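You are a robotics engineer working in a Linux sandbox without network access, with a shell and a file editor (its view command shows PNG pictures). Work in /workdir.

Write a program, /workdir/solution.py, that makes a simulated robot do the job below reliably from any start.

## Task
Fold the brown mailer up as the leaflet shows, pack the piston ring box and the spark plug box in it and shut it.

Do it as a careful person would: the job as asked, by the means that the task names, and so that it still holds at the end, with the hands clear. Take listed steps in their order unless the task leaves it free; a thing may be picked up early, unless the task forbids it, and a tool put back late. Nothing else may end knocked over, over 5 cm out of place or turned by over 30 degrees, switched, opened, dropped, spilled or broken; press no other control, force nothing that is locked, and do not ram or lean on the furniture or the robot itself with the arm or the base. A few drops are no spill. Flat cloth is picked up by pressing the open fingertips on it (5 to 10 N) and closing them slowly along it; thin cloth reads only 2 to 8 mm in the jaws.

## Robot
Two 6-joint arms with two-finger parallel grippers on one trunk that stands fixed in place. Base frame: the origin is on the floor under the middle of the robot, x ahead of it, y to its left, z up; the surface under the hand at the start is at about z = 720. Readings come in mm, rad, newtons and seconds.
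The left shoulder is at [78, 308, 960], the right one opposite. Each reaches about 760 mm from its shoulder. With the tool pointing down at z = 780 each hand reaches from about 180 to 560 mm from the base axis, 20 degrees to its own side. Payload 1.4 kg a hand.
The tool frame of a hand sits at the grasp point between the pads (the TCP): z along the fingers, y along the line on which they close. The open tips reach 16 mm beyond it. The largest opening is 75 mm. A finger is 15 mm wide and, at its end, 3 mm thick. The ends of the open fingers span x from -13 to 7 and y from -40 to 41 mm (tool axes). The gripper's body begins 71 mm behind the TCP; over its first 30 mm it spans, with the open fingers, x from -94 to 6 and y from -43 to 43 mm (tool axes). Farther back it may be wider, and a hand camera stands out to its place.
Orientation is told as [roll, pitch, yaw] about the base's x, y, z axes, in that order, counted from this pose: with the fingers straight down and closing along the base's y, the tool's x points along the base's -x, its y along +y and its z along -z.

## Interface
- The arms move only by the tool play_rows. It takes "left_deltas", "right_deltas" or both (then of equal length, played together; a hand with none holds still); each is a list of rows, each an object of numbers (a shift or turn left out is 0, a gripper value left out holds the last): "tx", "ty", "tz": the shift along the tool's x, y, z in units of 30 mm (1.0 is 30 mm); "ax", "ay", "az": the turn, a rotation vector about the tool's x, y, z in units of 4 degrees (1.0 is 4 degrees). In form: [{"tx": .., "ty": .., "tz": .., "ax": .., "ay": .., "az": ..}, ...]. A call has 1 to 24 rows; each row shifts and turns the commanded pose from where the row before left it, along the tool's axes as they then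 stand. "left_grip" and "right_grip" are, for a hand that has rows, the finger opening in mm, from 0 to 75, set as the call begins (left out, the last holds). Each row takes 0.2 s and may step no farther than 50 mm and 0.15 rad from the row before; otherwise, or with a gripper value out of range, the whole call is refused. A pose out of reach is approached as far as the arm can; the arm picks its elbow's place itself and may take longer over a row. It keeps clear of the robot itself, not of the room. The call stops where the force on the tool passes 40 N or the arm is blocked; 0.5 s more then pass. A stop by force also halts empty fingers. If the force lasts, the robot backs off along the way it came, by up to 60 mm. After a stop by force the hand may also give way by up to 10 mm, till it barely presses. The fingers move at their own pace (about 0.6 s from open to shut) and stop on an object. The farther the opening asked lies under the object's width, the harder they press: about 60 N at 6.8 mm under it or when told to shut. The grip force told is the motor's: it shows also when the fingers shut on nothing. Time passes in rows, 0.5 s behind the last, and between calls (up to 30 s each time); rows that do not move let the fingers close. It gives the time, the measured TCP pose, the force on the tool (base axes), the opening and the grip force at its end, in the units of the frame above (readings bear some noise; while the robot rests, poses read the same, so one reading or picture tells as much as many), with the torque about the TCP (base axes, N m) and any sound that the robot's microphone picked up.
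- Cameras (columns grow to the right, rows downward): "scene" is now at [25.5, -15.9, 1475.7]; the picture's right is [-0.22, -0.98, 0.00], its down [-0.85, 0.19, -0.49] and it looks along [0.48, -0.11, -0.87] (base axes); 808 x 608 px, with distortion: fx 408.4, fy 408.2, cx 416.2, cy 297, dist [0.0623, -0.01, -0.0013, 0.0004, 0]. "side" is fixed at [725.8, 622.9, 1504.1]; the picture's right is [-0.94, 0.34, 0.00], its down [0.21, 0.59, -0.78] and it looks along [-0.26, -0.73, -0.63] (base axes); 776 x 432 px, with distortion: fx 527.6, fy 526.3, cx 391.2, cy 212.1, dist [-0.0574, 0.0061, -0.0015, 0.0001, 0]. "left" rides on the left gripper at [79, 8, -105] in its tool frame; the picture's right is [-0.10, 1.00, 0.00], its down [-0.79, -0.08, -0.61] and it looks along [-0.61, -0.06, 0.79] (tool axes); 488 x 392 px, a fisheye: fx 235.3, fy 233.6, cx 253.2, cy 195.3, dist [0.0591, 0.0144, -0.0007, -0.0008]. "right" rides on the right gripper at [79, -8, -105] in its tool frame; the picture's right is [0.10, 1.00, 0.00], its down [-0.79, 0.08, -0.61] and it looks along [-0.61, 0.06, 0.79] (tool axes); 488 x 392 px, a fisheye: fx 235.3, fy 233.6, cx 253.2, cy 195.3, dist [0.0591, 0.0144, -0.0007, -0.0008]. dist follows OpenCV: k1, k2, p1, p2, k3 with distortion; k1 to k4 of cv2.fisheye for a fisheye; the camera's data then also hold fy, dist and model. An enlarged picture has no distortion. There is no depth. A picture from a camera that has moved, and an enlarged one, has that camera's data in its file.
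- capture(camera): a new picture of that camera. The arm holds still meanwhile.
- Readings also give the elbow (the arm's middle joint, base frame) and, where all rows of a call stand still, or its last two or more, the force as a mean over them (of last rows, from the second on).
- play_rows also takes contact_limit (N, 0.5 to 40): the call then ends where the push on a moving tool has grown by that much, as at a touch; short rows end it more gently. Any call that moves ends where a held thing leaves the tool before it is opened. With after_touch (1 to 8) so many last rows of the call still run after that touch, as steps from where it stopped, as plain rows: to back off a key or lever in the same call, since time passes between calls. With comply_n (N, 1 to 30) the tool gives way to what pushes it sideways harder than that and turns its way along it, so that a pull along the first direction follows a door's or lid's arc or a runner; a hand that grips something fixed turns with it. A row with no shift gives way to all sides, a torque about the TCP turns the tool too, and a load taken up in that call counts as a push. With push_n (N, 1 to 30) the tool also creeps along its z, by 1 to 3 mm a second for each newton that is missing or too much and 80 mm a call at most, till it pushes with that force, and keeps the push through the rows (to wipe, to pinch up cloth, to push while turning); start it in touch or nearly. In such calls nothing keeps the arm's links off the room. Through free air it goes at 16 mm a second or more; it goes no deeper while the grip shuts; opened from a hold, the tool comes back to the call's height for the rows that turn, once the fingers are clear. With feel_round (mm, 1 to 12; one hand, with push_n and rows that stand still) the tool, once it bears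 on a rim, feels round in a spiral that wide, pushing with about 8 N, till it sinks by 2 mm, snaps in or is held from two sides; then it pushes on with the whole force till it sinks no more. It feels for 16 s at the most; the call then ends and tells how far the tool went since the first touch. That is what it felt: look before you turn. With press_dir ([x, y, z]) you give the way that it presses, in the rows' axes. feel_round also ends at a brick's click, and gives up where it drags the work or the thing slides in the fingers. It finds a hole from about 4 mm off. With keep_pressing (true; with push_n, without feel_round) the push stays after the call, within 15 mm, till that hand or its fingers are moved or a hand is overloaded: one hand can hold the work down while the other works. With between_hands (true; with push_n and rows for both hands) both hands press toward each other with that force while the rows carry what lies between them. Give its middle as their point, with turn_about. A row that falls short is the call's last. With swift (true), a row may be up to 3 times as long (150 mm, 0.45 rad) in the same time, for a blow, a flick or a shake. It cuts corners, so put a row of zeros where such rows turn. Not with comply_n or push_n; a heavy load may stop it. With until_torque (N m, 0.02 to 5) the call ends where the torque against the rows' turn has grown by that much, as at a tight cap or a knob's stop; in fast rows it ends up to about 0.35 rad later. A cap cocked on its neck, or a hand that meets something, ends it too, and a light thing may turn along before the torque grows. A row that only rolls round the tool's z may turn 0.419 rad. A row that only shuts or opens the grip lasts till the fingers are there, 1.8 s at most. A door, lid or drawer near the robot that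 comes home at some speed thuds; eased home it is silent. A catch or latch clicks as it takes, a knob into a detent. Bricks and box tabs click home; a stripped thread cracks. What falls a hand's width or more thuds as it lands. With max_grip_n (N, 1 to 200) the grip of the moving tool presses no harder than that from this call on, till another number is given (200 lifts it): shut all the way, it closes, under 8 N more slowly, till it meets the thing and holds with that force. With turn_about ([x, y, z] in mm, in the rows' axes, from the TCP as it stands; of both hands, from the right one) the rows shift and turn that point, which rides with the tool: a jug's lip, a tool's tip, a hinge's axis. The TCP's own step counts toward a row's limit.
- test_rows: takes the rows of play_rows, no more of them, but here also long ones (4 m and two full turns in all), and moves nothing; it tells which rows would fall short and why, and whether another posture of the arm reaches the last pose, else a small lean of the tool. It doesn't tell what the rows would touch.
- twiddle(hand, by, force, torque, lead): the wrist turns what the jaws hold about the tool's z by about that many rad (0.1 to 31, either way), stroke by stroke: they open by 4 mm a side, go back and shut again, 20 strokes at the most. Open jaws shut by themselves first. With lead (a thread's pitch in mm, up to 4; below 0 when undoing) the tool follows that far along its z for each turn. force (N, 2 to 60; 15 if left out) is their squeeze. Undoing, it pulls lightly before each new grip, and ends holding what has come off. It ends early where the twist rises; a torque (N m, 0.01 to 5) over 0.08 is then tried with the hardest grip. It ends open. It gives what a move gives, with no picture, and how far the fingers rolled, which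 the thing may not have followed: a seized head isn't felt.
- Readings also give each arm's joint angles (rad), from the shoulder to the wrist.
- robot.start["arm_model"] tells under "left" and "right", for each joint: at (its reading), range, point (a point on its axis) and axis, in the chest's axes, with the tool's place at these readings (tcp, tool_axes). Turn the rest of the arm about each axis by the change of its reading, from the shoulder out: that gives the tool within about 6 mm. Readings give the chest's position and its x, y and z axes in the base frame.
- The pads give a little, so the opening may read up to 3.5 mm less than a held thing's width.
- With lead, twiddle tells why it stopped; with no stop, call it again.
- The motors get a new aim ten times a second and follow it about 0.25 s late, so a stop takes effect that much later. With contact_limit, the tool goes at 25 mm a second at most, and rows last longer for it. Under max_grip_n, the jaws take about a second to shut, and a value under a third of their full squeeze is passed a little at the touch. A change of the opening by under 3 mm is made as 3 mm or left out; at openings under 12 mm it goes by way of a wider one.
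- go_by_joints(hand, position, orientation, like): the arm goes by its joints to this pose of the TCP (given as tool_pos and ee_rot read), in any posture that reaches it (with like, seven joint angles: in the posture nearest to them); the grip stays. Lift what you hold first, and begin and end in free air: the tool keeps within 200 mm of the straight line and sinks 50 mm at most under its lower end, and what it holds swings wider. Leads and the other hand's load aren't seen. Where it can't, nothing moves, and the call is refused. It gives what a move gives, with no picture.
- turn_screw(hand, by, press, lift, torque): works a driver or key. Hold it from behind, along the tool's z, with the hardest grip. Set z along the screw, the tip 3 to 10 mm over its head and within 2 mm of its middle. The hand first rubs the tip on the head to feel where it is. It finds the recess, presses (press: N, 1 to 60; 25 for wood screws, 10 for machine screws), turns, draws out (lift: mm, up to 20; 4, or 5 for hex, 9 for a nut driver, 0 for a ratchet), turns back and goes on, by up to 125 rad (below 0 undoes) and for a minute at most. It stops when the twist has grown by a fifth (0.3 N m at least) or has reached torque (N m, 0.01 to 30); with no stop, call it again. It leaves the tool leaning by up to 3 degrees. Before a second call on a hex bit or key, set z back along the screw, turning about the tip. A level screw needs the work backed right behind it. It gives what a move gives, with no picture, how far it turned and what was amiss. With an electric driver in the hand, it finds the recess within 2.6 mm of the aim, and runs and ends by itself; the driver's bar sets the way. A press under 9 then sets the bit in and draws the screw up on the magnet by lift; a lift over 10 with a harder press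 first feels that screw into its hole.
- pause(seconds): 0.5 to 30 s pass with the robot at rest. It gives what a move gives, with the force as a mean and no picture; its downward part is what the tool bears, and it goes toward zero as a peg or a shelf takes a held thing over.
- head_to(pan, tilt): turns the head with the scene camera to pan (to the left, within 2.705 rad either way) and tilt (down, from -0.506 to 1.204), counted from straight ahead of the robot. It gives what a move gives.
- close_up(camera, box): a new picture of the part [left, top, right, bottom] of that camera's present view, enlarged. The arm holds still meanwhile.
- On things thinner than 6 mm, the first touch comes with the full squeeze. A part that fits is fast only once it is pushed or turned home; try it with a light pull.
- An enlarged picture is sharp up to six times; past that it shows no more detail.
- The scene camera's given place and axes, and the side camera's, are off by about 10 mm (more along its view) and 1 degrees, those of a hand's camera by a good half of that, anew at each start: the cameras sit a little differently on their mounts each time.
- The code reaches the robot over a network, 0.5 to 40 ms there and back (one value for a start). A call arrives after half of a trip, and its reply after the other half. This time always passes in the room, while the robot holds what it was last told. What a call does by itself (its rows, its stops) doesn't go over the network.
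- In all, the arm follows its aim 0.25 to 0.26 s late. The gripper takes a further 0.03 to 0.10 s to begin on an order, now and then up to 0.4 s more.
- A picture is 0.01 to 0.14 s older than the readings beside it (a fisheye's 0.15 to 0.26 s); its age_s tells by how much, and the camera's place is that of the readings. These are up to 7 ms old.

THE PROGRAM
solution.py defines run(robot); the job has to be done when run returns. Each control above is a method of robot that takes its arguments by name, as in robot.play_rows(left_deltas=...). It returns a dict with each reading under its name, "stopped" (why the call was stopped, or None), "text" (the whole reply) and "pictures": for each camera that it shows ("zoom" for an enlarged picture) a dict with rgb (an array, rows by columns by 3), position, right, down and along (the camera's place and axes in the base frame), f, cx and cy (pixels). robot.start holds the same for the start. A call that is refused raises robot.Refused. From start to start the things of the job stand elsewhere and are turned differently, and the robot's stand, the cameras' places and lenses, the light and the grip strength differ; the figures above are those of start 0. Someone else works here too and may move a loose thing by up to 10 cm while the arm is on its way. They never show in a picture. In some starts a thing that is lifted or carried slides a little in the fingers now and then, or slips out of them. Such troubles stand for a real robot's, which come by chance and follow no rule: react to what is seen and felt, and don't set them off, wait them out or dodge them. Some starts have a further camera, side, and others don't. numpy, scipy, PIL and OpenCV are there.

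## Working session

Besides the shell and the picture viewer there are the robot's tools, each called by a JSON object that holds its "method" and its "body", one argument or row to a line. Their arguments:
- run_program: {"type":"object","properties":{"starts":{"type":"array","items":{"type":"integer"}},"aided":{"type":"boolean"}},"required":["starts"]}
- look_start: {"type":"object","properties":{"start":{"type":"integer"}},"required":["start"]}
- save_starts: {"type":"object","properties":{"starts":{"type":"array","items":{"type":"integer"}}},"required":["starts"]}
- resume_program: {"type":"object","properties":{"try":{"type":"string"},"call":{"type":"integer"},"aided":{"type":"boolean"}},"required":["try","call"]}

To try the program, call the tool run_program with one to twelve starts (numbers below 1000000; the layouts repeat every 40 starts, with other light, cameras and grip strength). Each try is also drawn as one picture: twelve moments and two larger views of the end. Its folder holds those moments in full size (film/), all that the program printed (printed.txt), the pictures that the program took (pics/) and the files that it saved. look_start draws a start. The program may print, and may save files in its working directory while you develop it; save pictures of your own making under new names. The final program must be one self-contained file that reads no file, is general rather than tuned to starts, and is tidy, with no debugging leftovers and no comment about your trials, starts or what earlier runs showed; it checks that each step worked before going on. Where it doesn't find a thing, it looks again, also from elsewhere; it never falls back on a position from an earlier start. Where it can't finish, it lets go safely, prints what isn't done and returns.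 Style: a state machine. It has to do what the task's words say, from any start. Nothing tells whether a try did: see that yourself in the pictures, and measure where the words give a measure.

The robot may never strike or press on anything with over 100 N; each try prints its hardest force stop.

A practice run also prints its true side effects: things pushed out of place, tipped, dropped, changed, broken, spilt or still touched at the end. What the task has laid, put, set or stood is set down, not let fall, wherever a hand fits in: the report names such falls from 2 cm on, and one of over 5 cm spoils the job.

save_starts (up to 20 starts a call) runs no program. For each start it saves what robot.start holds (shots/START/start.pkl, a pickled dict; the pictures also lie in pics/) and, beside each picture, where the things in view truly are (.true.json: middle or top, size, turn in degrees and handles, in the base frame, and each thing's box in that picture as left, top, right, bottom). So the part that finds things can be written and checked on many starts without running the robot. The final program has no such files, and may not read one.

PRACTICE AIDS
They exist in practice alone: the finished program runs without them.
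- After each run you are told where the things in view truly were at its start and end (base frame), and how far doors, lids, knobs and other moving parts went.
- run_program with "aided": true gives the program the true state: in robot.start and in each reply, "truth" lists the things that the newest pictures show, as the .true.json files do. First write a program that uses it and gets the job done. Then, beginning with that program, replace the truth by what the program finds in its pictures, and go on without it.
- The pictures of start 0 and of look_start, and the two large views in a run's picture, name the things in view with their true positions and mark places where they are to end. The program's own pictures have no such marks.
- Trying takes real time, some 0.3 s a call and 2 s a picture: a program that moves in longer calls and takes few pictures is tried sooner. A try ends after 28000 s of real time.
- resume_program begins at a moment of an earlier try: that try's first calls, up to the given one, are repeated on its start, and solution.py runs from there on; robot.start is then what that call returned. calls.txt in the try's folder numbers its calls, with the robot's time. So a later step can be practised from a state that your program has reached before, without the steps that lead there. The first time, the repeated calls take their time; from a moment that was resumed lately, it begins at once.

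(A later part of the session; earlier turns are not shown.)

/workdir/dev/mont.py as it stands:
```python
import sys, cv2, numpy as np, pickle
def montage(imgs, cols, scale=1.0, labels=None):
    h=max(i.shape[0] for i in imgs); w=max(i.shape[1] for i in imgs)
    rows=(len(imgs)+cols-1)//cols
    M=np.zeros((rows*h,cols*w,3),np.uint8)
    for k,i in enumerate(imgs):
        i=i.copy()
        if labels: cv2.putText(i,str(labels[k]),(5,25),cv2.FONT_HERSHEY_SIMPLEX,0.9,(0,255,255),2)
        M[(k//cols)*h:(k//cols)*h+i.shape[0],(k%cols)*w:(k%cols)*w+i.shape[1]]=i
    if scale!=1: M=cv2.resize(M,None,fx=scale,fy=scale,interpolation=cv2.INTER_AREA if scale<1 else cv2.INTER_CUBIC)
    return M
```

{"method": "run_program", "body": {
  "starts": [0],
  "aided": true
}}

```text
start 0: the program ran to its end; ended at 4 s after 6 calls; force stops 0; side effects: none; picture: runs/003_start0/film.png
truly, at the start (base frame, mm): brown mailer middle [309.0, -171.0, 721.0], turned -146.0 degrees; piston ring box middle [573.0, -90.0, 728.0], turned -14.0 degrees; brown mailer inside top [311.0, -174.0, 723.0], turned -146.0 degrees; spark plug box middle [645.0, 56.0, 730.0], turned -91.0 degrees; brown mailer back wall middle [354.0, -237.0, 721.0], turned to 0.0 degrees (shut 90.0, open 0.0); brown mailer right back ear middle [266.0, -294.0, 721.0], turned to 0.0 degrees (shut 90.0, open 0.0); brown mailer lid middle [398.0, -302.0, 721.0], turned to -0.0 degrees (shut 90.0, open 0.0); brown mailer right outer wall middle [213.0, -236.0, 721.0], turned to -0.0 degrees (shut 90.0, open 0.0); brown mailer right lid wing middle [318.0, -356.0, 721.0], turned to -0.0 degrees (shut 90.0, open 0.0); brown mailer right wall top middle [186.0, -254.0, 721.0], turned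 to -0.0 degrees (shut 90.0, open 0.0); brown mailer left back ear middle [439.0, -177.0, 721.0], turned to 0.0 degrees (shut 90.0, open 0.0); brown mailer front wall middle [264.0, -105.0, 721.0], turned to -0.0 degrees (shut 90.0, open 0.0); brown mailer right front ear middle [178.0, -164.0, 721.0], turned to -0.0 degrees (shut 90.0, open 0.0); brown mailer left outer wall middle [404.0, -106.0, 721.0], turned to -0.0 degrees (shut 90.0, open 0.0); brown mailer right inner wall middle [159.0, -272.0, 721.0], turned to -0.0 degrees (shut 90.0, open 0.0); brown mailer left lid wing middle [477.0, -248.0, 721.0], turned to 0.0 degrees (shut 90.0, open 0.0)
truly, at the end (base frame, mm): brown mailer middle [309.0, -171.0, 721.0], turned -146.0 degrees; piston ring box middle [573.0, -90.0, 728.0], turned -14.0 degrees; brown mailer inside top [311.0, -174.0, 723.0], turned -146.0 degrees; spark plug box middle [645.0, 56.0, 730.0], turned -91.0 degrees; wire brush middle [332.0, -544.0, 740.0], turned -60.0 degrees; lapping stick middle [421.0, -441.0, 729.0], turned -127.0 degrees; spark plug middle [177.0, -569.0, 728.0], turned -85.0 degrees; piston middle [488.0, -601.0, 743.0], turned -105.0 degrees; brown mailer right lid wing middle [318.0, -356.0, 721.0], turned to -0.0 degrees (shut 90.0, open 0.0); head nut middle [264.0, -723.0, 729.0], turned -135.0 degrees; steel rinsing cup middle [431.0, -728.0, 758.0], turned -135.0 degrees; brown mailer tuck flap middle [439.0, -364.0, 721.0], turned to -0.0 degrees (shut 90.0, open 0.0); head nut middle [246.0, -747.0, 729.0], turned -118.0 degrees; copper washer middle [293.0, -753.0, 725.0], turned -135.0 degrees; steel nut dish middle [247.0, -771.0, 732.0], turned -130.0 degrees; copper washer middle [277.0, -776.0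, 725.0], turned -135.0 degrees
truly, parts that move: brown mailer back wall turns from 90 (shut) to 0 (open) degrees: 0 at the start, 0 to 0 on the way, 0 at the end; brown mailer right back ear turns from 90 (shut) to 0 (open) degrees: 0 at the start, 0 to 0 on the way, 0 at the end; brown mailer lid turns from 90 (shut) to 0 (open) degrees: -0 at the start, -0 to -0 on the way, -0 at the end; brown mailer right outer wall turns from 90 (shut) to 0 (open) degrees: -0 at the start, -0 to -0 on the way, -0 at the end; brown mailer right lid wing turns from 90 (shut) to 0 (open) degrees: -0 at the start, -0 to -0 on the way, -0 at the end; brown mailer right wall top turns from 90 (shut) to 0 (open) degrees: -0 at the start, -0 to -0 on the way, -0 at the end; brown mailer left back ear turns from 90 (shut) to 0 (open) degrees: 0 at the start, 0 to 0 on the way, 0 at the end; brown mailer front wall turns from 90 (shut) to 0 (open) degrees: -0 at the start, -0 to -0 on the way, -0 at the end
e": [573.0, -90.0, 728.0], "size": [66.0, 55.0, 16.0], "yaw": -14.0, "tilt": 0, "foot_top_z": [720.0, 736.0]}, {"name": "brown mailer inside", "top": [311.0, -174.0, 723.0], "size": [127.0, 74.0], "yaw": -146.0}, {"name": "spark plug box", "centre": [645.0, 56.0, 730.0], "size": [85.0, 24.0, 20.0], "yaw": -91.0, "tilt": 0, "foot_top_z": [720.0, 740.0]}, {"name": "wire brush", "centre": [332.0, -544.0, 740.0], "size": [266.0, 30.0, 40.0], "yaw": -60.0, "tilt": 0, "foot_top_z": [720.0, 760.0], "handles": [[294.0, -479.0, 753.0]]}, {"name": "lapping stick", "centre": [421.0, -441.0, 729.0], "size": [21.0, 21.0, 180.0], "yaw": -127.0, "tilt": 91, "foot_top_z": [713.0, 744.0]}, {"name": "spark plug", "centre": [177.0, -569.0, 728.0], "size": [18.0, 16.0, 70.0], "yaw": -85.0, "tilt": 90,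 "foot_top_z": [720.0, 736.0]}, {"name": "piston", "centre": [488.0, -601.0, 743.0], "size": [60.0, 60.0, 47.0], "yaw": -105.0, "tilt": 0, "foot_top_z": [720.0, 767.0]}, {"name": "brown mailer right lid wing", "centre": [318.0, -356.0, 721.0], "handles": [[307.0, -376.0, 721.0]], "moves": "turns", "axis": [-0.56, 0.83, 0.0], "pivot": [335.0, -342.0, 721.0], "now": -0.0, "shut_open": [90.0, 0.0]}, {"name": "head nut", "centre": [264.0, -723.0, 729.0], "size": [18.0, 18.0, 11.0], "yaw": -135.0, "tilt": 0, "foot_top_z": [724.0, 735.0]}, {"name": "steel rinsing cup", "centre": [431.0, -728.0, 758.0], "size": [92.0, 90.0, 75.0], "yaw": -135.0, "tilt": 0, "foot_top_z": [720.0, 795.0]}, {"name": "brown mailer tuck flap", "centre": [439.0, -364.0, 721.0], "handles": [[450.0, -379.0, 721.0]], "moves": "turns", "axis": [-0.83, -0.56, 0.0], "pivot": [425.0, -342.0, 721.0], "now": -0.0, "shut_open": [90.0, 0.0]}, {"name": "copper washer", "centre": [293.0, -753.0, 725.0], "size": [18.0, 18.0, 2.0], "yaw": -135.0, "tilt": 0, "foot_top_z": [724.0, 726.0]}, {"name": "steel nut dish", "centre": [247.0, -771.0, 732.0], "size": [150.0, 110.0, 25.0], "yaw": -130.0, "tilt": 0, "foot_top_z": [720.0, 745.0]}, {"name": "copper washer", "centre": [277.0, -776.0, 725.0], "size": [18.0, 18.0, 2.0], "yaw": -135.0, "tilt": 0, "foot_top_z": [724.0, 726.0]}, {"name": "brown mailer right back ear", "centre": [266.0, -294.0, 721.0], "handles": [[250.0, -301.0, 721.0]], "moves": "turns", "axis": [-0.56, 0.83, 0.0], "pivot": [286.0, -284.0, 721.0], "now": 0.0, "shut_open": [90.0, 0.0]}]
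2.47 times; it has an f, cx and cy of its own 4.309895753860474
2.40 times; it has an f, cx and cy of its own 4.737224102020264
```

```bash
cd /workdir; ls -R runs | head -50; cat runs/003_start0/calls.txt; cut -c1-600 runs/003_start0/printed.txt
```

```text
runs:
003_start0

runs/003_start0:
calls.txt
film
film.png
pics
printed.txt
solution.py

runs/003_start0/film:
00_0s.png
01_0s.png
02_0s.png
03_4s.png
04_4s.png
05_4s.png
06_4s.png
07_4s.png
08_4s.png
09_4s.png
10_4s.png
11_4s.png

runs/003_start0/pics:
000_left.json
000_left.png
000_right.json
000_right.png
000_scene.json
000_scene.png
000_side.json
000_side.png
001_zoom.json
001_zoom.png
004_scene.json
004_scene.png
005_zoom.json
005_zoom.png
006_zoom.json
006_zoom.png
1 0.1 s close_up
2 2.6 s play_rows
3 3.9 s head_to
4 4.0 s capture
5 4.0 s close_up
6 4.1 s close_up
['Refused', 'start']
[{"name": "brown mailer", "centre": [309.0, -171.0, 721.0], "size": [171.0, 101.0, 3.0], "yaw": -146.0, "tilt": 0, "foot_top_z": [720.0, 723.0]}, {"name": "piston ring box", "centre": [573.0, -90.0, 728.0], "size": [66.0, 55.0, 16.0], "yaw": -14.0, "tilt": 0, "foot_top_z": [720.0, 736.0]}, {"name": "brown mailer inside", "top": [311.0, -174.0, 723.0], "size": [127.0, 74.0], "yaw": -146.0}, {"name": "spark plug box", "centre": [645.0, 56.0, 730.0], "size": [85.0, 24.0, 20.0], "yaw": -91.0, "tilt": 0, "foot_top_z": [720.0, 740.0]}, {"name": "brown mailer back wall", "centre": [354.0, -237.0, 721
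2.02 times; it has an f, cx and cy of its own 0.6332488059997559
[{"name": "brown mailer", "centre": [309.0, -171.0, 721.0], "size": [171.0, 101.0, 3.0], "yaw": -146.0, "tilt": 0, "foot_top_z": [720.0, 723.0]}, {"name": "piston ring box", "centre": [573.0, -90.0, 728.0], "size": [66.0, 55.0, 16.0], "yaw": -14.0, "tilt": 0, "foot_top_z": [720.0, 736.0]}, {"name": "brown mailer inside", "top": [311.0, -174.0, 723.0], "size": [127.0, 74.0], "yaw": -146.0}, {"name": "spark plug box", "centre": [645.0, 56.0, 730.0], "size": [85.0, 24.0, 20.0], "yaw": -91.0, "tilt": 0, "foot_top_z": [720.0, 740.0]}, {"name": "brown mailer back wall", "centre": [354.0, -237.0, 721
clock: 2.6
left_tool_pos: [376.3, 451.7, 933.8]
left_ee_rot: [0.01, -0.009, 0.004]
left_ft_force: [-0.5, -0.1, -0.1]
left_wrist_torque: [0.01, 0.02, -0.01]
left_finger_gap: 75.0
left_grip_force: 0.0
left_joint angles: [-0.396, 0.459, 0.0, 1.44, 1.23, 1.578, -0.393]
left_elbow: [186.1, 353.1, 1197.0]
right_tool_pos: [314.2, -537.4, 996.8]
right_ee_rot: [-0.018, -0.005, -0.002]
right_ft_force: [-1.8, 2.4, -1.8]
right_wrist_torque: [-0.02, 0.01, -0.03]
right_finger_gap: 75.0
right_grip_force: 0.0
right_joint angles: [-0.667, 0.422, 0.0, 1.244, 1.461, 1.581, -0.665]
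right_elbow: [161.0, -379.1, 1201.1]
right joints allow a turn about the tool's z of: [2.793, -1.396]
chest position: [-0.2, 0.1, 960.2]
chest axes: [[1.0, 0.0, 0.0], [0.0, 1.0, 0.0], [0.0, 0.0, 1.0]]
head pan, tilt: [-0.22, 1.059] 2.1440863609313965
dict_keys([])
clock: 3.9
left_tool_pos: [376.3, 451.7, 933.8]
left_ee_rot: [0.01, -0.009, 0.004]
left_ft_force: [0.2, 0.2, -0.1]
left_wrist_torque: [-0.01, -0.01, 0.0]
left_finger_gap: 75.0
left_grip_force: 0.2
left_joint angles: [-0.396, 0.459, 0.0, 1.44, 1.23, 1.578, -0.393]
left_elbow: [186.1, 353.1, 1197.0]
right_tool_pos: [314.4, -537.5, 997.5]
right_ee_rot: [-0.019, -0.005, -0.002]
right_ft_force: [-1.0, 0.9, -1.1]
right_wrist_torque: [-0.05, 0.04, -0.05]
right_finger_gap: 75.0
right_grip_force: 0.1
right_joint angles: [-0.668, 0.422, 0.0, 1.241, 1.463, 1.583, -0.665]
right_elbow: [161.0, -379.1, 1201.1]
chest position: [-0.2, 0.1, 960.2]
chest axes: [[1.0, 0.0, 0.0], [0.0, 1.0, 0.0], [0.0, 0.0, 1.0]]
head pan, tilt: [-0.497, 0.702] 2.884735345840454
dict_keys([])
taken 3.6858279705047607
[{"name": "brown mailer", "centre": [309.0, -171.0, 721.0], "size": [171.0, 101.0, 3.0], "yaw": -146.0, "tilt": 0, "foot_top_z": [720.0, 723.0]}, {"name": "piston ring box", "centre": [573.0, -90.0, 728.0], "size": [66.0, 55.0, 16.0], "yaw": -14.0, "tilt": 0, "foot_top_z": [720.0, 736.0]}, {"name": "brown mailer inside", "top": [311.0, -174.0, 723.0], "size": [127.0, 74.0], "yaw": -146.0}, {"name": "spark plug box", "centre": [645.0, 56.0, 730.0], "size": [85.0, 24.0, 20.0], "yaw": -91.0, "tilt": 0, "foot_top_z": [720.0, 740.0]}, {"name": "wire brush", "centre": [332.0, -544.0, 740.0], "size":
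2.47 times; it has an f, cx and cy of its own 4.309895753860474
2.40 times; it has an f, cx and cy of its own 4.737224102020264
```

View /workdir/runs/003_start0/film.png

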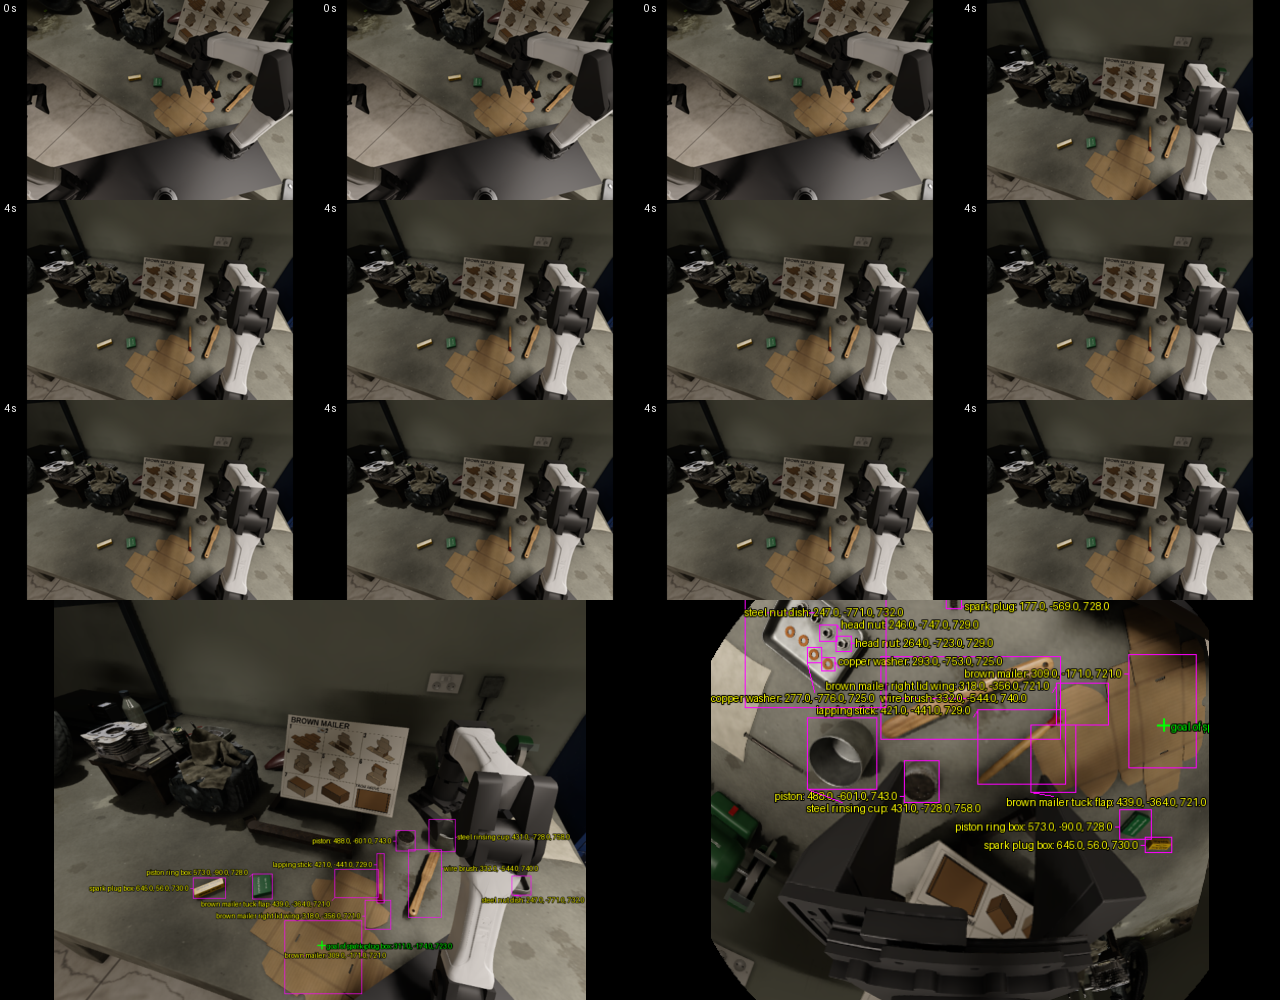

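```bash
cd /workdir; cat > solution.py <<'EOF'
import numpy as np, json, time
from PIL import Image
def run(robot):
    s=robot.start
    r=robot.play_rows(right_deltas=[{'ty':-1,'tz':-0.2}]*10)
    r=robot.head_to(pan=-0.5,tilt=0.7)
    r=robot.close_up(camera='scene', box=[335,165,545,335]); print(r['text'])
    for b in ([340,170,440,245],[400,175,500,250],[450,180,550,255],[335,215,435,290],[390,220,490,295],[440,230,540,305],[330,255,430,330],[390,260,490,335]):
        r=robot.close_up(camera='scene', box=b); print(r['text'])
    r=robot.head_to(pan=-0.5,tilt=1.1)
    r=robot.capture(camera='scene')
    r=robot.close_up(camera='scene', box=[270,200,520,420]); print(r['text'])
EOF
```

```text
(no output)
```

{"method": "run_program", "body": {
  "starts": [0]
}}

```text
start 0: the program ran to its end; ended at 6 s after 14 calls; force stops 0; side effects: none; picture: runs/004_start0/film.png
truly, at the start (base frame, mm): brown mailer middle [309.0, -171.0, 721.0], turned -146.0 degrees; piston ring box middle [573.0, -90.0, 728.0], turned -14.0 degrees; brown mailer inside top [311.0, -174.0, 723.0], turned -146.0 degrees; spark plug box middle [645.0, 56.0, 730.0], turned -91.0 degrees; brown mailer back wall middle [354.0, -237.0, 721.0], turned to 0.0 degrees (shut 90.0, open 0.0); brown mailer right back ear middle [266.0, -294.0, 721.0], turned to 0.0 degrees (shut 90.0, open 0.0); brown mailer lid middle [398.0, -302.0, 721.0], turned to -0.0 degrees (shut 90.0, open 0.0); brown mailer right outer wall middle [213.0, -236.0, 721.0], turned to -0.0 degrees (shut 90.0, open 0.0); brown mailer right lid wing middle [318.0, -356.0, 721.0], turned to -0.0 degrees (shut 90.0, open 0.0); brown mailer right wall top middle [186.0, -254.0, 721.0],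 turned to -0.0 degrees (shut 90.0, open 0.0); brown mailer left back ear middle [439.0, -177.0, 721.0], turned to 0.0 degrees (shut 90.0, open 0.0); brown mailer front wall middle [264.0, -105.0, 721.0], turned to -0.0 degrees (shut 90.0, open 0.0); brown mailer right front ear middle [178.0, -164.0, 721.0], turned to -0.0 degrees (shut 90.0, open 0.0); brown mailer left outer wall middle [404.0, -106.0, 721.0], turned to -0.0 degrees (shut 90.0, open 0.0); brown mailer right inner wall middle [159.0, -272.0, 721.0], turned to -0.0 degrees (shut 90.0, open 0.0); brown mailer left lid wing middle [477.0, -248.0, 721.0], turned to 0.0 degrees (shut 90.0, open 0.0)
truly, at the end (base frame, mm): brown mailer middle [309.0, -171.0, 721.0], turned -146.0 degrees; piston ring box middle [573.0, -90.0, 728.0], turned -14.0 degrees; brown mailer inside top [311.0, -174.0, 723.0], turned -146.0 degrees; spark plug box middle [645.0, 56.0, 730.0], turned -91.0 degrees; wire brush middle [332.0, -544.0, 740.0], turned -60.0 degrees; lapping stick middle [421.0, -441.0, 729.0], turned -127.0 degrees; spark plug middle [177.0, -569.0, 728.0], turned -85.0 degrees; piston middle [488.0, -601.0, 743.0], turned -105.0 degrees; brown mailer right lid wing middle [318.0, -356.0, 721.0], turned to -0.0 degrees (shut 90.0, open 0.0); head nut middle [264.0, -723.0, 729.0], turned -135.0 degrees; steel rinsing cup middle [431.0, -728.0, 758.0], turned -135.0 degrees; brown mailer tuck flap middle [439.0, -364.0, 721.0], turned to -0.0 degrees (shut 90.0, open 0.0); head nut middle [246.0, -747.0, 729.0], turned -118.0 degrees; copper washer middle [293.0, -753.0, 725.0], turned -135.0 degrees; steel nut dish middle [247.0, -771.0, 732.0], turned -130.0 degrees; copper washer middle [277.0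, -776.0, 725.0], turned -135.0 degrees
truly, parts that move: brown mailer back wall turns from 90 (shut) to 0 (open) degrees: 0 at the start, 0 to 0 on the way, 0 at the end; brown mailer right back ear turns from 90 (shut) to 0 (open) degrees: 0 at the start, 0 to 0 on the way, 0 at the end; brown mailer lid turns from 90 (shut) to 0 (open) degrees: -0 at the start, -0 to -0 on the way, -0 at the end; brown mailer right outer wall turns from 90 (shut) to 0 (open) degrees: -0 at the start, -0 to -0 on the way, -0 at the end; brown mailer right lid wing turns from 90 (shut) to 0 (open) degrees: -0 at the start, -0 to -0 on the way, -0 at the end; brown mailer right wall top turns from 90 (shut) to 0 (open) degrees: -0 at the start, -0 to -0 on the way, -0 at the end; brown mailer left back ear turns from 90 (shut) to 0 (open) degrees: 0 at the start, 0 to 0 on the way, 0 at the end; brown mailer front wall turns from 90 (shut) to 0 (open) degrees: -0 at the start, -0 to -0 on the way, -0 at the end
3.60 times; it has an f, cx and cy of its own
8.10 times; it has an f, cx and cy of its own
8.10 times; it has an f, cx and cy of its own
8.14 times; it has an f, cx and cy of its own
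8.10 times; it has an f, cx and cy of its own
8.10 times; it has an f, cx and cy of its own
8.13 times; it has an f, cx and cy of its own
8.10 times; it has an f, cx and cy of its own
8.10 times; it has an f, cx and cy of its own
2.78 times; it has an f, cx and cy of its own
```

```bash
cd /workdir; ls runs/004_start0/pics; python3 -c "
import sys; sys.path.insert(0,'dev')
from mont import *
imgs=[cv2.imread(f'runs/004_start0/pics/{k:03d}_zoom.png') for k in range(4,12)]
imgs=[np.clip(i*1.7,0,255).astype(np.uint8) for i in imgs]
cv2.imwrite('view/a.png',montage(imgs[:4],2,1))
cv2.imwrite('view/b.png',montage(imgs[4:],2,1))
"
```

```text
000_left.json
000_left.png
000_right.json
000_right.png
000_scene.json
000_scene.png
000_side.json
000_side.png
003_zoom.json
003_zoom.png
004_zoom.json
004_zoom.png
005_zoom.json
005_zoom.png
006_zoom.json
006_zoom.png
007_zoom.json
007_zoom.png
008_zoom.json
008_zoom.png
009_zoom.json
009_zoom.png
010_zoom.json
010_zoom.png
011_zoom.json
011_zoom.png
014_scene.json
014_scene.png
015_zoom.json
015_zoom.png
```

View /workdir/runs/004_start0/pics/003_zoom.png

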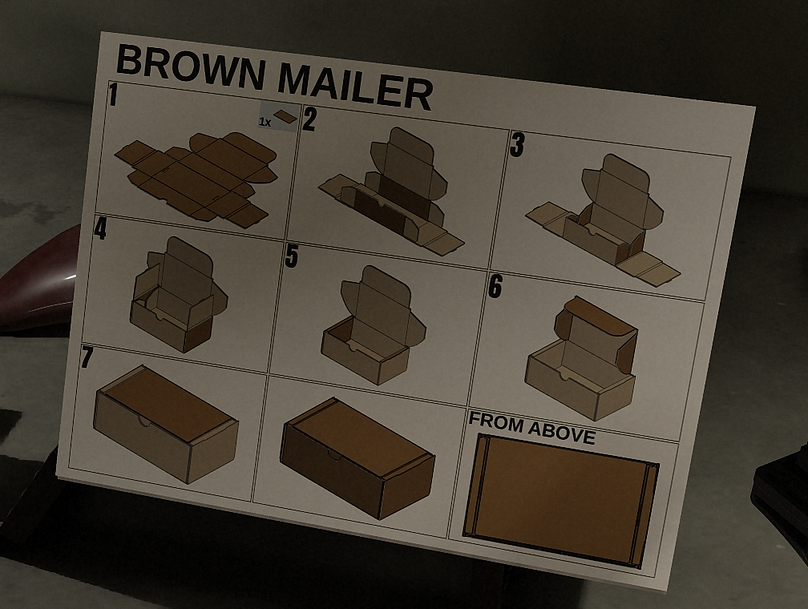

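View /workdir/view/a.png

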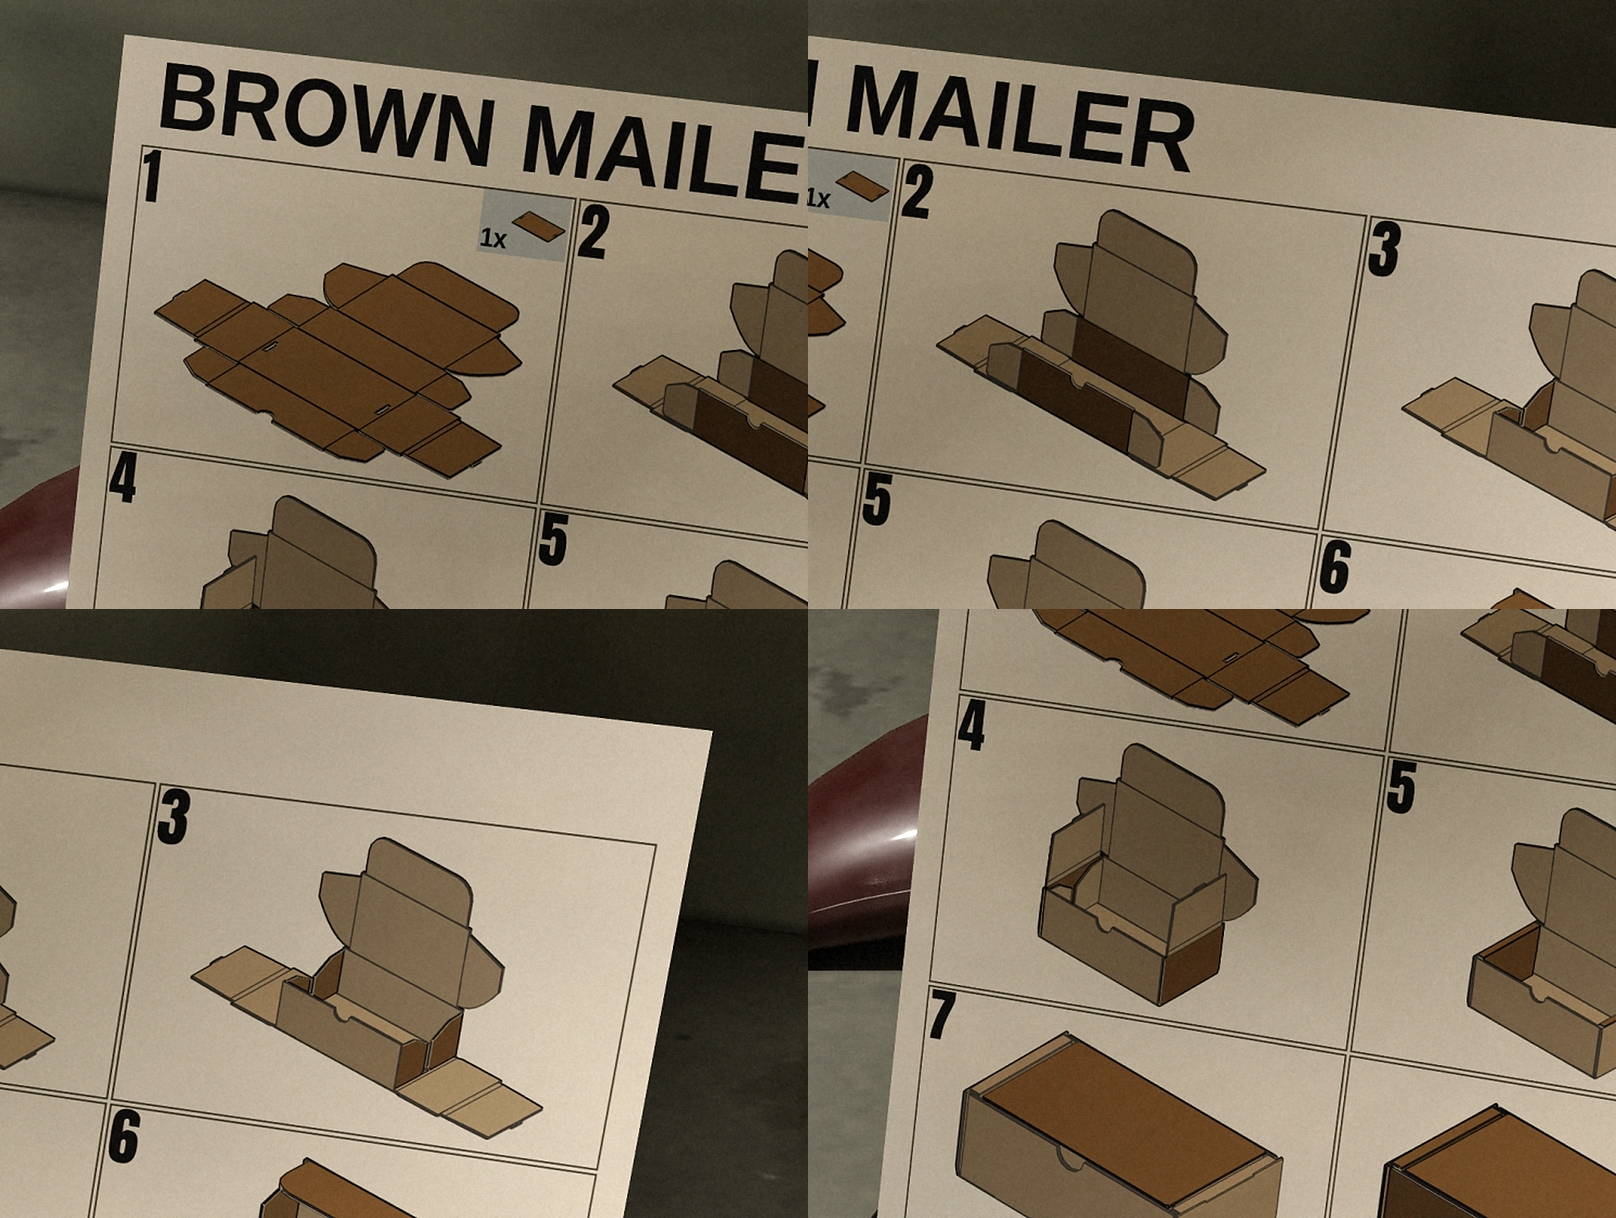

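View /workdir/view/b.png

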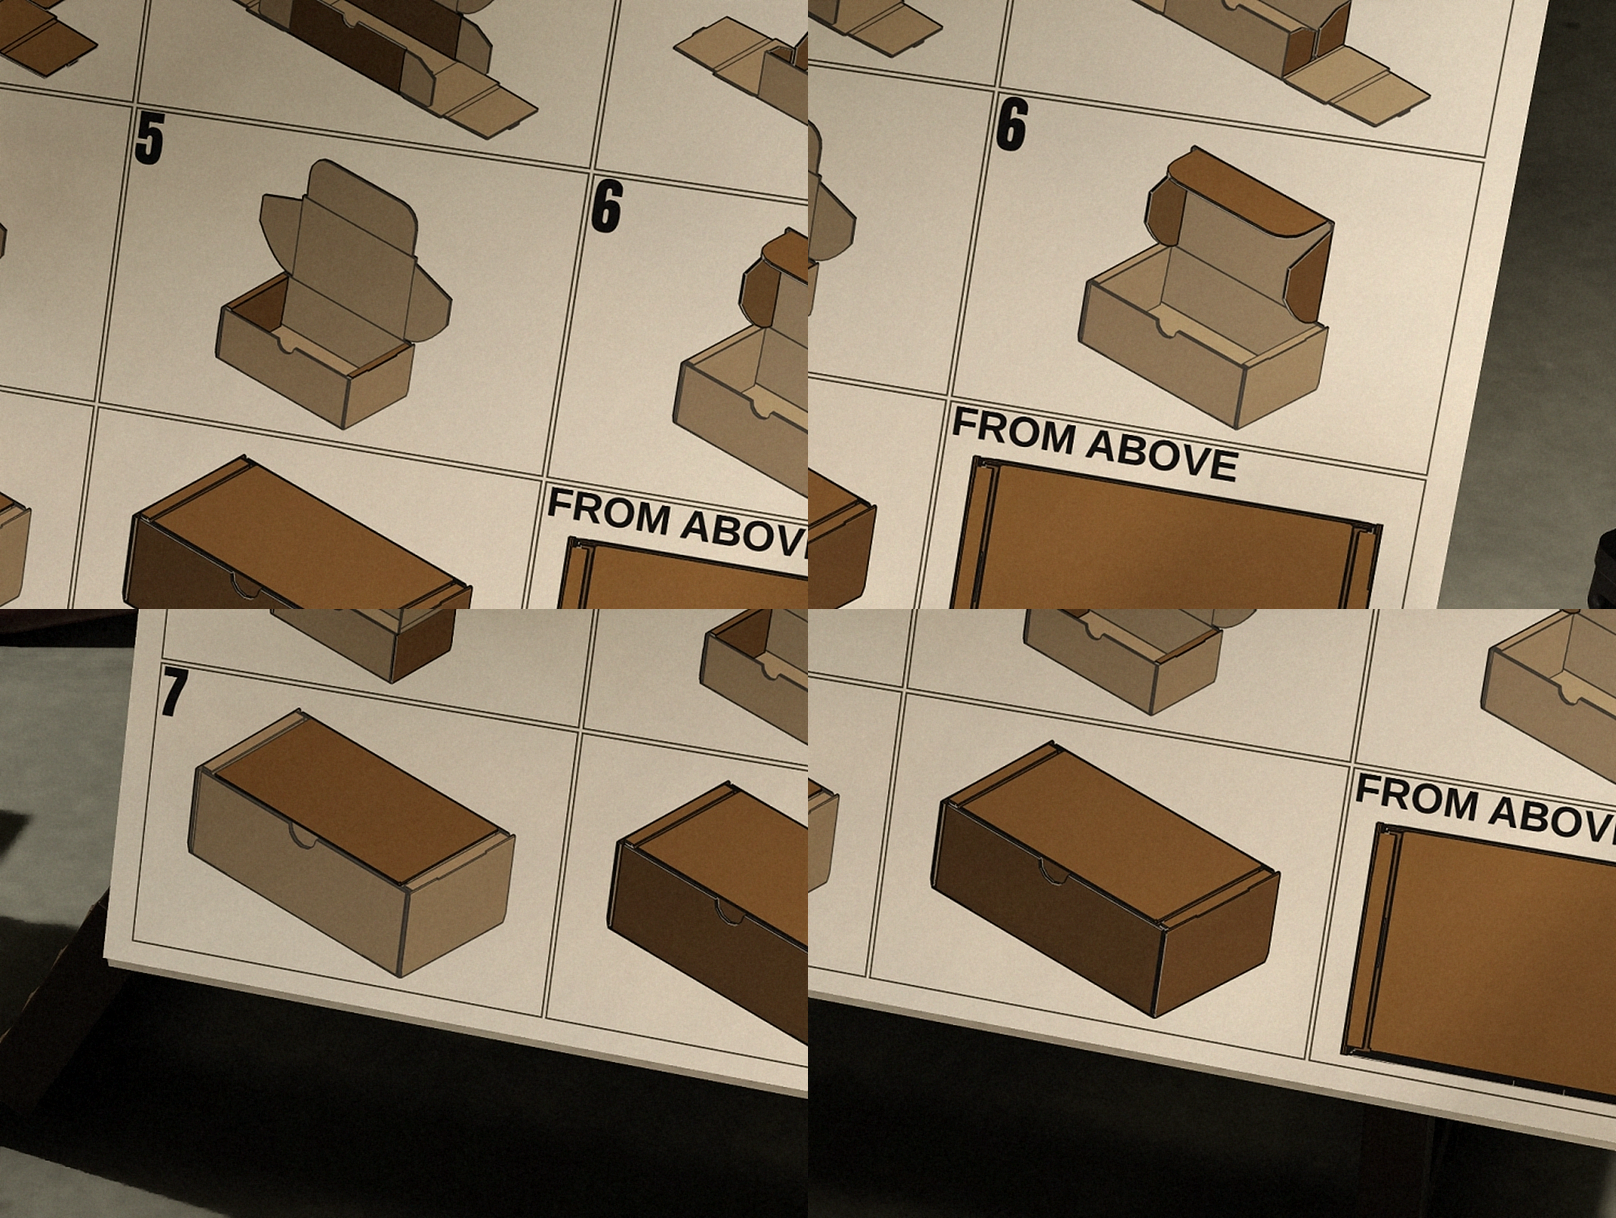

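View /workdir/runs/004_start0/pics/014_zoom.png

```text
The path /workdir/runs/004_start0/pics/014_zoom.png does not exist. Please provide a valid path.
```

View /workdir/runs/004_start0/pics/015_zoom.png

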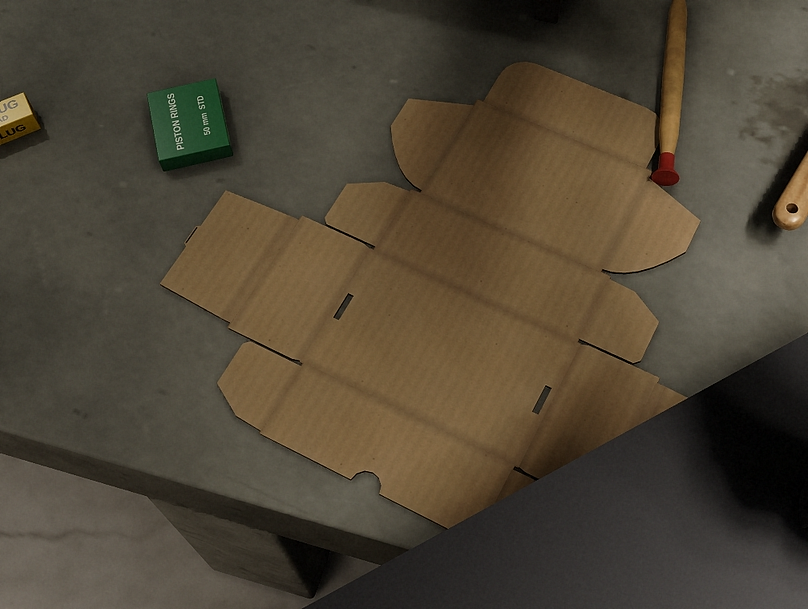

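```bash
cd /workdir; cat runs/004_start0/calls.txt; cat runs/004_start0/pics/015_zoom.json; python3 -c "
import json, numpy as np
acc={}
for s in range(30):
    T={}
    for c in ['scene','left','right','side']:
        for t in json.load(open(f'shots/{s}/pics/000_{c}.true.json'))['things']: T[t['name']]=t
    m=T['brown mailer']; c=np.array(m['centre']); a=np.radians(m['yaw'])
    R=np.array([[np.cos(a),-np.sin(a),0],[np.sin(a),np.cos(a),0],[0,0,1]])
    for n,t in T.items():
        if 'mailer' in n:
            for k in ['centre','pivot','top']:
                if k in t: acc.setdefault((n,k),[]).append(R.T@(np.array(t[k])-c))
            if 'handles' in t: acc.setdefault((n,'handle'),[]).append(R.T@(np.array(t['handles'][0])-c))
            if 'axis' in t: acc.setdefault((n,'axis'),[]).append(R.T@(np.array(t['axis'])))
            if 'shut_open' in t: acc.setdefault((n,'shut'),[]).append(t['shut_open'])
for k in sorted(acc): print(k, np.round(np.mean(acc[k],0),1), np.round(np.std(acc[k],0),1), len(acc[k]))
"; pip list 2>/dev/null; which gcc g++ cc clang
```

```text
1 2.6 s play_rows
2 3.9 s head_to
3 3.9 s close_up
4 3.9 s close_up
5 4.0 s close_up
6 4.0 s close_up
7 4.1 s close_up
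8 4.2 s close_up
9 4.2 s close_up
10 4.3 s close_up
11 4.3 s close_up
12 5.7 s head_to
13 5.7 s capture
14 5.8 s close_up
{"position": [15.3, -33.4, 1472.7], "right": [-0.4789, -0.8779, 0.0], "down": [-0.7827, 0.427, -0.4529], "along": [0.3976, -0.2169, -0.8916], "f": 1135.5, "cx": 462.0, "cy": 268.4, "age_s": 0.052}('brown mailer', 'centre') [0. 0. 0.] [0. 0. 0.] 30
('brown mailer back wall', 'axis') [1. 0. 0.] [0. 0. 0.] 29
('brown mailer back wall', 'centre') [-0.1 80.1  0. ] [0.6 0.4 0. ] 29
('brown mailer back wall', 'pivot') [-0.  50.5  0. ] [0.5 0.4 0. ] 29
('brown mailer back wall', 'shut') [90.  0.] [0. 0.] 29
('brown mailer front wall', 'axis') [-1. -0.  0.] [0. 0. 0.] 26
('brown mailer front wall', 'centre') [  0.1 -79.8   0. ] [0.6 0.4 0. ] 26
('brown mailer front wall', 'pivot') [ -0.1 -50.5   0. ] [0.5 0.4 0. ] 26
('brown mailer front wall', 'shut') [90.  0.] [0. 0.] 26
('brown mailer inside', 'top') [0. 4. 2.] [0.4 0.5 0. ] 30
('brown mailer left back ear', 'axis') [-0.  1.  0.] [0. 0. 0.] 24
('brown mailer left back ear', 'centre') [-104.5   78.2    0. ] [0.6 0.6 0. ] 24
('brown mailer left back ear', 'handle') [-120.8   74.4    0. ] [0.5 0.6 0. ] 24
('brown mailer left back ear', 'pivot') [-82.5  80.6   0. ] [0.6 0.6 0. ] 24
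('brown mailer left back ear', 'shut') [90.  0.] [0. 0.] 24
('brown mailer left front ear', 'axis') [-0.  1.  0.] [0. 0. 0.] 19
('brown mailer left front ear', 'centre') [-104.3  -78.8    0. ] [0.5 0.6 0. ] 19
('brown mailer left front ear', 'handle') [-120.8  -75.     0. ] [0.5 0.8 0. ] 19
('brown mailer left front ear', 'pivot') [-82.3 -80.8   0. ] [0.6 0.7 0. ] 19
('brown mailer left front ear', 'shut') [90.  0.] [0. 0.] 19
('brown mailer left inner wall', 'axis') [0. 1. 0.] [0. 0. 0.] 11
('brown mailer left inner wall', 'centre') [-180.4    0.3    0. ] [0.4 1.  0. ] 11
('brown mailer left inner wall', 'handle') [-2.017e+02  2.000e-01  0.000e+00] [0.3 1.1 0. ] 11
('brown mailer left inner wall', 'pivot') [-151.6    0.3    0. ] [0.4 0.9 0. ] 11
('brown mailer left inner wall', 'shut') [90.  0.] [0. 0.] 11
('brown mailer left lid wing', 'axis') [-0.  1.  0.] [0. 0. 0.] 10
('brown mailer left lid wing', 'centre') [-96.2 158.3   0. ] [0.8 0.6 0. ] 10
('brown mailer left lid wing', 'handle') [-116.7  168.2    0. ] [0.9 0.6 0. ] 10
('brown mailer left lid wing', 'pivot') [-74.6 156.5   0. ] [0.7 0.4 0. ] 10
('brown mailer left lid wing', 'shut') [90.  0.] [0. 0.] 10
('brown mailer left outer wall', 'axis') [-0.  1.  0.] [0. 0. 0.] 24
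('brown mailer left outer wall', 'centre') [-115.5   -0.3    0. ] [0.4 0.7 0. ] 24
('brown mailer left outer wall', 'pivot') [-85.8  -0.1   0. ] [0.4 0.6 0. ] 24
('brown mailer left outer wall', 'shut') [90.  0.] [0. 0.] 24
('brown mailer left wall top', 'axis') [0. 1. 0.] [0. 0. 0.] 13
('brown mailer left wall top', 'centre') [-1.483e+02 -1.000e-01  0.000e+00] [0.5 0.7 0. ] 13
('brown mailer left wall top', 'pivot') [-1.446e+02  1.000e-01  0.000e+00] [0.4 0.6 0. ] 13
('brown mailer left wall top', 'shut') [90.  0.] [0. 0.] 13
('brown mailer lid', 'axis') [1. 0. 0.] [0. 0. 0.] 20
('brown mailer lid', 'centre') [ -0.3 158.3   0. ] [0.7 0.3 0. ] 20
('brown mailer lid', 'pivot') [ -0.2 109.3   0. ] [0.7 0.4 0. ] 20
('brown mailer lid', 'shut') [90.  0.] [0. 0.] 20
('brown mailer right back ear', 'axis') [ 0. -1.  0.] [0. 0. 0.] 30
('brown mailer right back ear', 'centre') [104.4  78.6   0. ] [0.5 0.6 0. ] 30
('brown mailer right back ear', 'handle') [120.8  74.8   0. ] [0.5 0.8 0. ] 30
('brown mailer right back ear', 'pivot') [82.3 80.8  0. ] [0.5 0.5 0. ] 30
('brown mailer right back ear', 'shut') [90.  0.] [0. 0.] 30
('brown mailer right front ear', 'axis') [ 0. -1.  0.] [0. 0. 0.] 24
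('brown mailer right front ear', 'centre') [104.3 -78.4   0. ] [0.6 0.6 0. ] 24
('brown mailer right front ear', 'handle') [121.  -74.7   0. ] [0.5 0.5 0. ] 24
('brown mailer right front ear', 'pivot') [ 82.5 -80.7   0. ] [0.5 0.6 0. ] 24
('brown mailer right front ear', 'shut') [90.  0.] [0. 0.] 24
('brown mailer right inner wall', 'axis') [ 0. -1.  0.] [0. 0. 0.] 25
('brown mailer right inner wall', 'centre') [180.3   0.    0. ] [0.4 0.9 0. ] 25
('brown mailer right inner wall', 'handle') [201.7  -0.    0. ] [0.4 1.  0. ] 25
('brown mailer right inner wall', 'pivot') [1.516e+02 1.000e-01 0.000e+00] [0.4 0.8 0. ] 25
('brown mailer right inner wall', 'shut') [90.  0.] [0. 0.] 25
('brown mailer right lid wing', 'axis') [ 0. -1.  0.] [0. 0. 0.] 23
('brown mailer right lid wing', 'centre') [ 95.7 158.6   0. ] [0.9 0.5 0. ] 23
('brown mailer right lid wing', 'handle') [116.2 168.6   0. ] [1.  0.6 0. ] 23
('brown mailer right lid wing', 'pivot') [ 74.2 156.9   0. ] [0.9 0.5 0. ] 23
('brown mailer right lid wing', 'shut') [90.  0.] [0. 0.] 23
('brown mailer right outer wall', 'axis') [ 0. -1.  0.] [0. 0. 0.] 30
('brown mailer right outer wall', 'centre') [1.155e+02 1.000e-01 0.000e+00] [0.4 0.6 0. ] 30
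('brown mailer right outer wall', 'pivot') [85.8  0.   0. ] [0.4 0.5 0. ] 30
('brown mailer right outer wall', 'shut') [90.  0.] [0. 0.] 30
('brown mailer right wall top', 'axis') [ 0. -1.  0.] [0. 0. 0.] 28
('brown mailer right wall top', 'centre') [1.484e+02 1.000e-01 0.000e+00] [0.4 0.8 0. ] 28
('brown mailer right wall top', 'pivot') [144.8   0.    0. ] [0.4 0.8 0. ] 28
('brown mailer right wall top', 'shut') [90.  0.] [0. 0.] 28
('brown mailer tuck flap', 'axis') [1. 0. 0.] [0. 0. 0.] 9
('brown mailer tuck flap', 'centre') [-2.000e-01  2.331e+02  0.000e+00] [1.2 0.4 0. ] 9
('brown mailer tuck flap', 'handle') [-2.000e-01  2.511e+02  0.000e+00] [1.1 0.3 0. ] 9
('brown mailer tuck flap', 'pivot') [-1.00e-01  2.07e+02  0.00e+00] [1.  0.4 0. ] 9
('brown mailer tuck flap', 'shut') [90.  0.] [0. 0.] 9which: no gcc in (/usr/local/sbin:/usr/local/bin:/usr/sbin:/usr/bin:/sbin:/bin)
which: no g++ in (/usr/local/sbin:/usr/local/bin:/usr/sbin:/usr/bin:/sbin:/bin)
which: no cc in (/usr/local/sbin:/usr/local/bin:/usr/sbin:/usr/bin:/sbin:/bin)
which: no clang in (/usr/local/sbin:/usr/local/bin:/usr/sbin:/usr/bin:/sbin:/bin)
```

```bash
cd /workdir
cat > dev/base.py <<'EOF'
import numpy as np, cv2, json, time, pickle, os
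from scipy.spatial.transform import Rotation as Rot
R0=np.diag([-1.,1,-1])
def rpy2R(r): return Rot.from_euler('xyz',r).as_matrix()@R0
def R2rpy(R): return Rot.from_matrix(R@R0).as_euler('xyz')
def rv(v): return Rot.from_rotvec(v).as_matrix()
def logR(R): return Rot.from_matrix(R).as_rotvec()
def pose(r,h): return np.array(r[h+'_tool_pos'],float), rpy2R(r[h+'_ee_rot'])
def row(p0,Ra,p1,Rb):
    t=Ra.T@(p1-p0)/30; a=np.degrees(logR(Ra.T@Rb))/4
    return dict(tx=float(t[0]),ty=float(t[1]),tz=float(t[2]),ax=float(a[0]),ay=float(a[1]),az=float(a[2]))
def line(p0,Ra,p1,Rb,step=30,astep=0.12,n=None):
    w=logR(Ra.T@Rb)
    if n is None: n=max(1,int(np.ceil(max(np.linalg.norm(p1-p0)/step,np.linalg.norm(w)/astep))))
    return [(p0+(p1-p0)*k/n,Ra@rv(w*k/n)) for k in range(1,n+1)]
np.set_printoptions(precision=1,suppress=True,linewidth=200)
EOF
cat > solution.py <<'EOF'
import sys,os
print(os.getcwd(), os.listdir('.'))
sys.path.insert(0,'/workdir/dev')
from base import *
def run(robot):
    r=robot.start
    cmd={h:pose(r,h) for h in ('left','right')}
    def show(r,h,tag=''):
        p,R=pose(r,h)
        print(tag,r['clock'],p,'err',p-cmd[h][0],np.degrees(logR(R@cmd[h][1].T)),'F',r[h+'_ft_force'],r[h+'_finger_gap'],r['stopped'])
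    def go(h,p,R=None,step=30,**kw):
        if R is None: R=cmd[h][1]
        P=line(*cmd[h],np.array(p,float),R,step)
        for i in range(0,len(P),24):
            rows=[]
            for q in P[i:i+24]:
                rows.append(row(*cmd[h],*q)); cmd[h]=q
            r=robot.play_rows(**{h+'_deltas':rows},**kw)
        show(r,h); return r
    h='right'
    for k in range(3):
        go(h,[400,-100,850],rpy2R([0,0,0])); go(h,[400,-100,850]); go(h,[300,-250,900]); 
    go(h,[440,30,800],right_grip=0)
    for z in (760,750,745,740,737,734,731,728,725,722,719,716,713,713,713,720,725,730,735,740,745,750):
        r=go(h,[440,30,z])
    print(r['text'])
    go(h,[440,30,850])
    # show the hand to the head camera
    for R,g in ((rpy2R([0,-1.2,0.9]),0),(rpy2R([0,-1.2,0.9]),75),(rpy2R([0,-1.2,0.9])@rv([0,0,1.57]),0),(rpy2R([0,-1.2,0.9])@rv([0,0,1.57]),75)):
        r=go(h,[450,30,1050],R,right_grip=g)
        r=robot.head_to(pan=0,tilt=0.85)
        r=robot.capture(camera='scene')
        r=robot.close_up(camera='scene',box=[330,190,570,400])
        r=robot.capture(camera='right')
EOF
```

```text
(no output)
```

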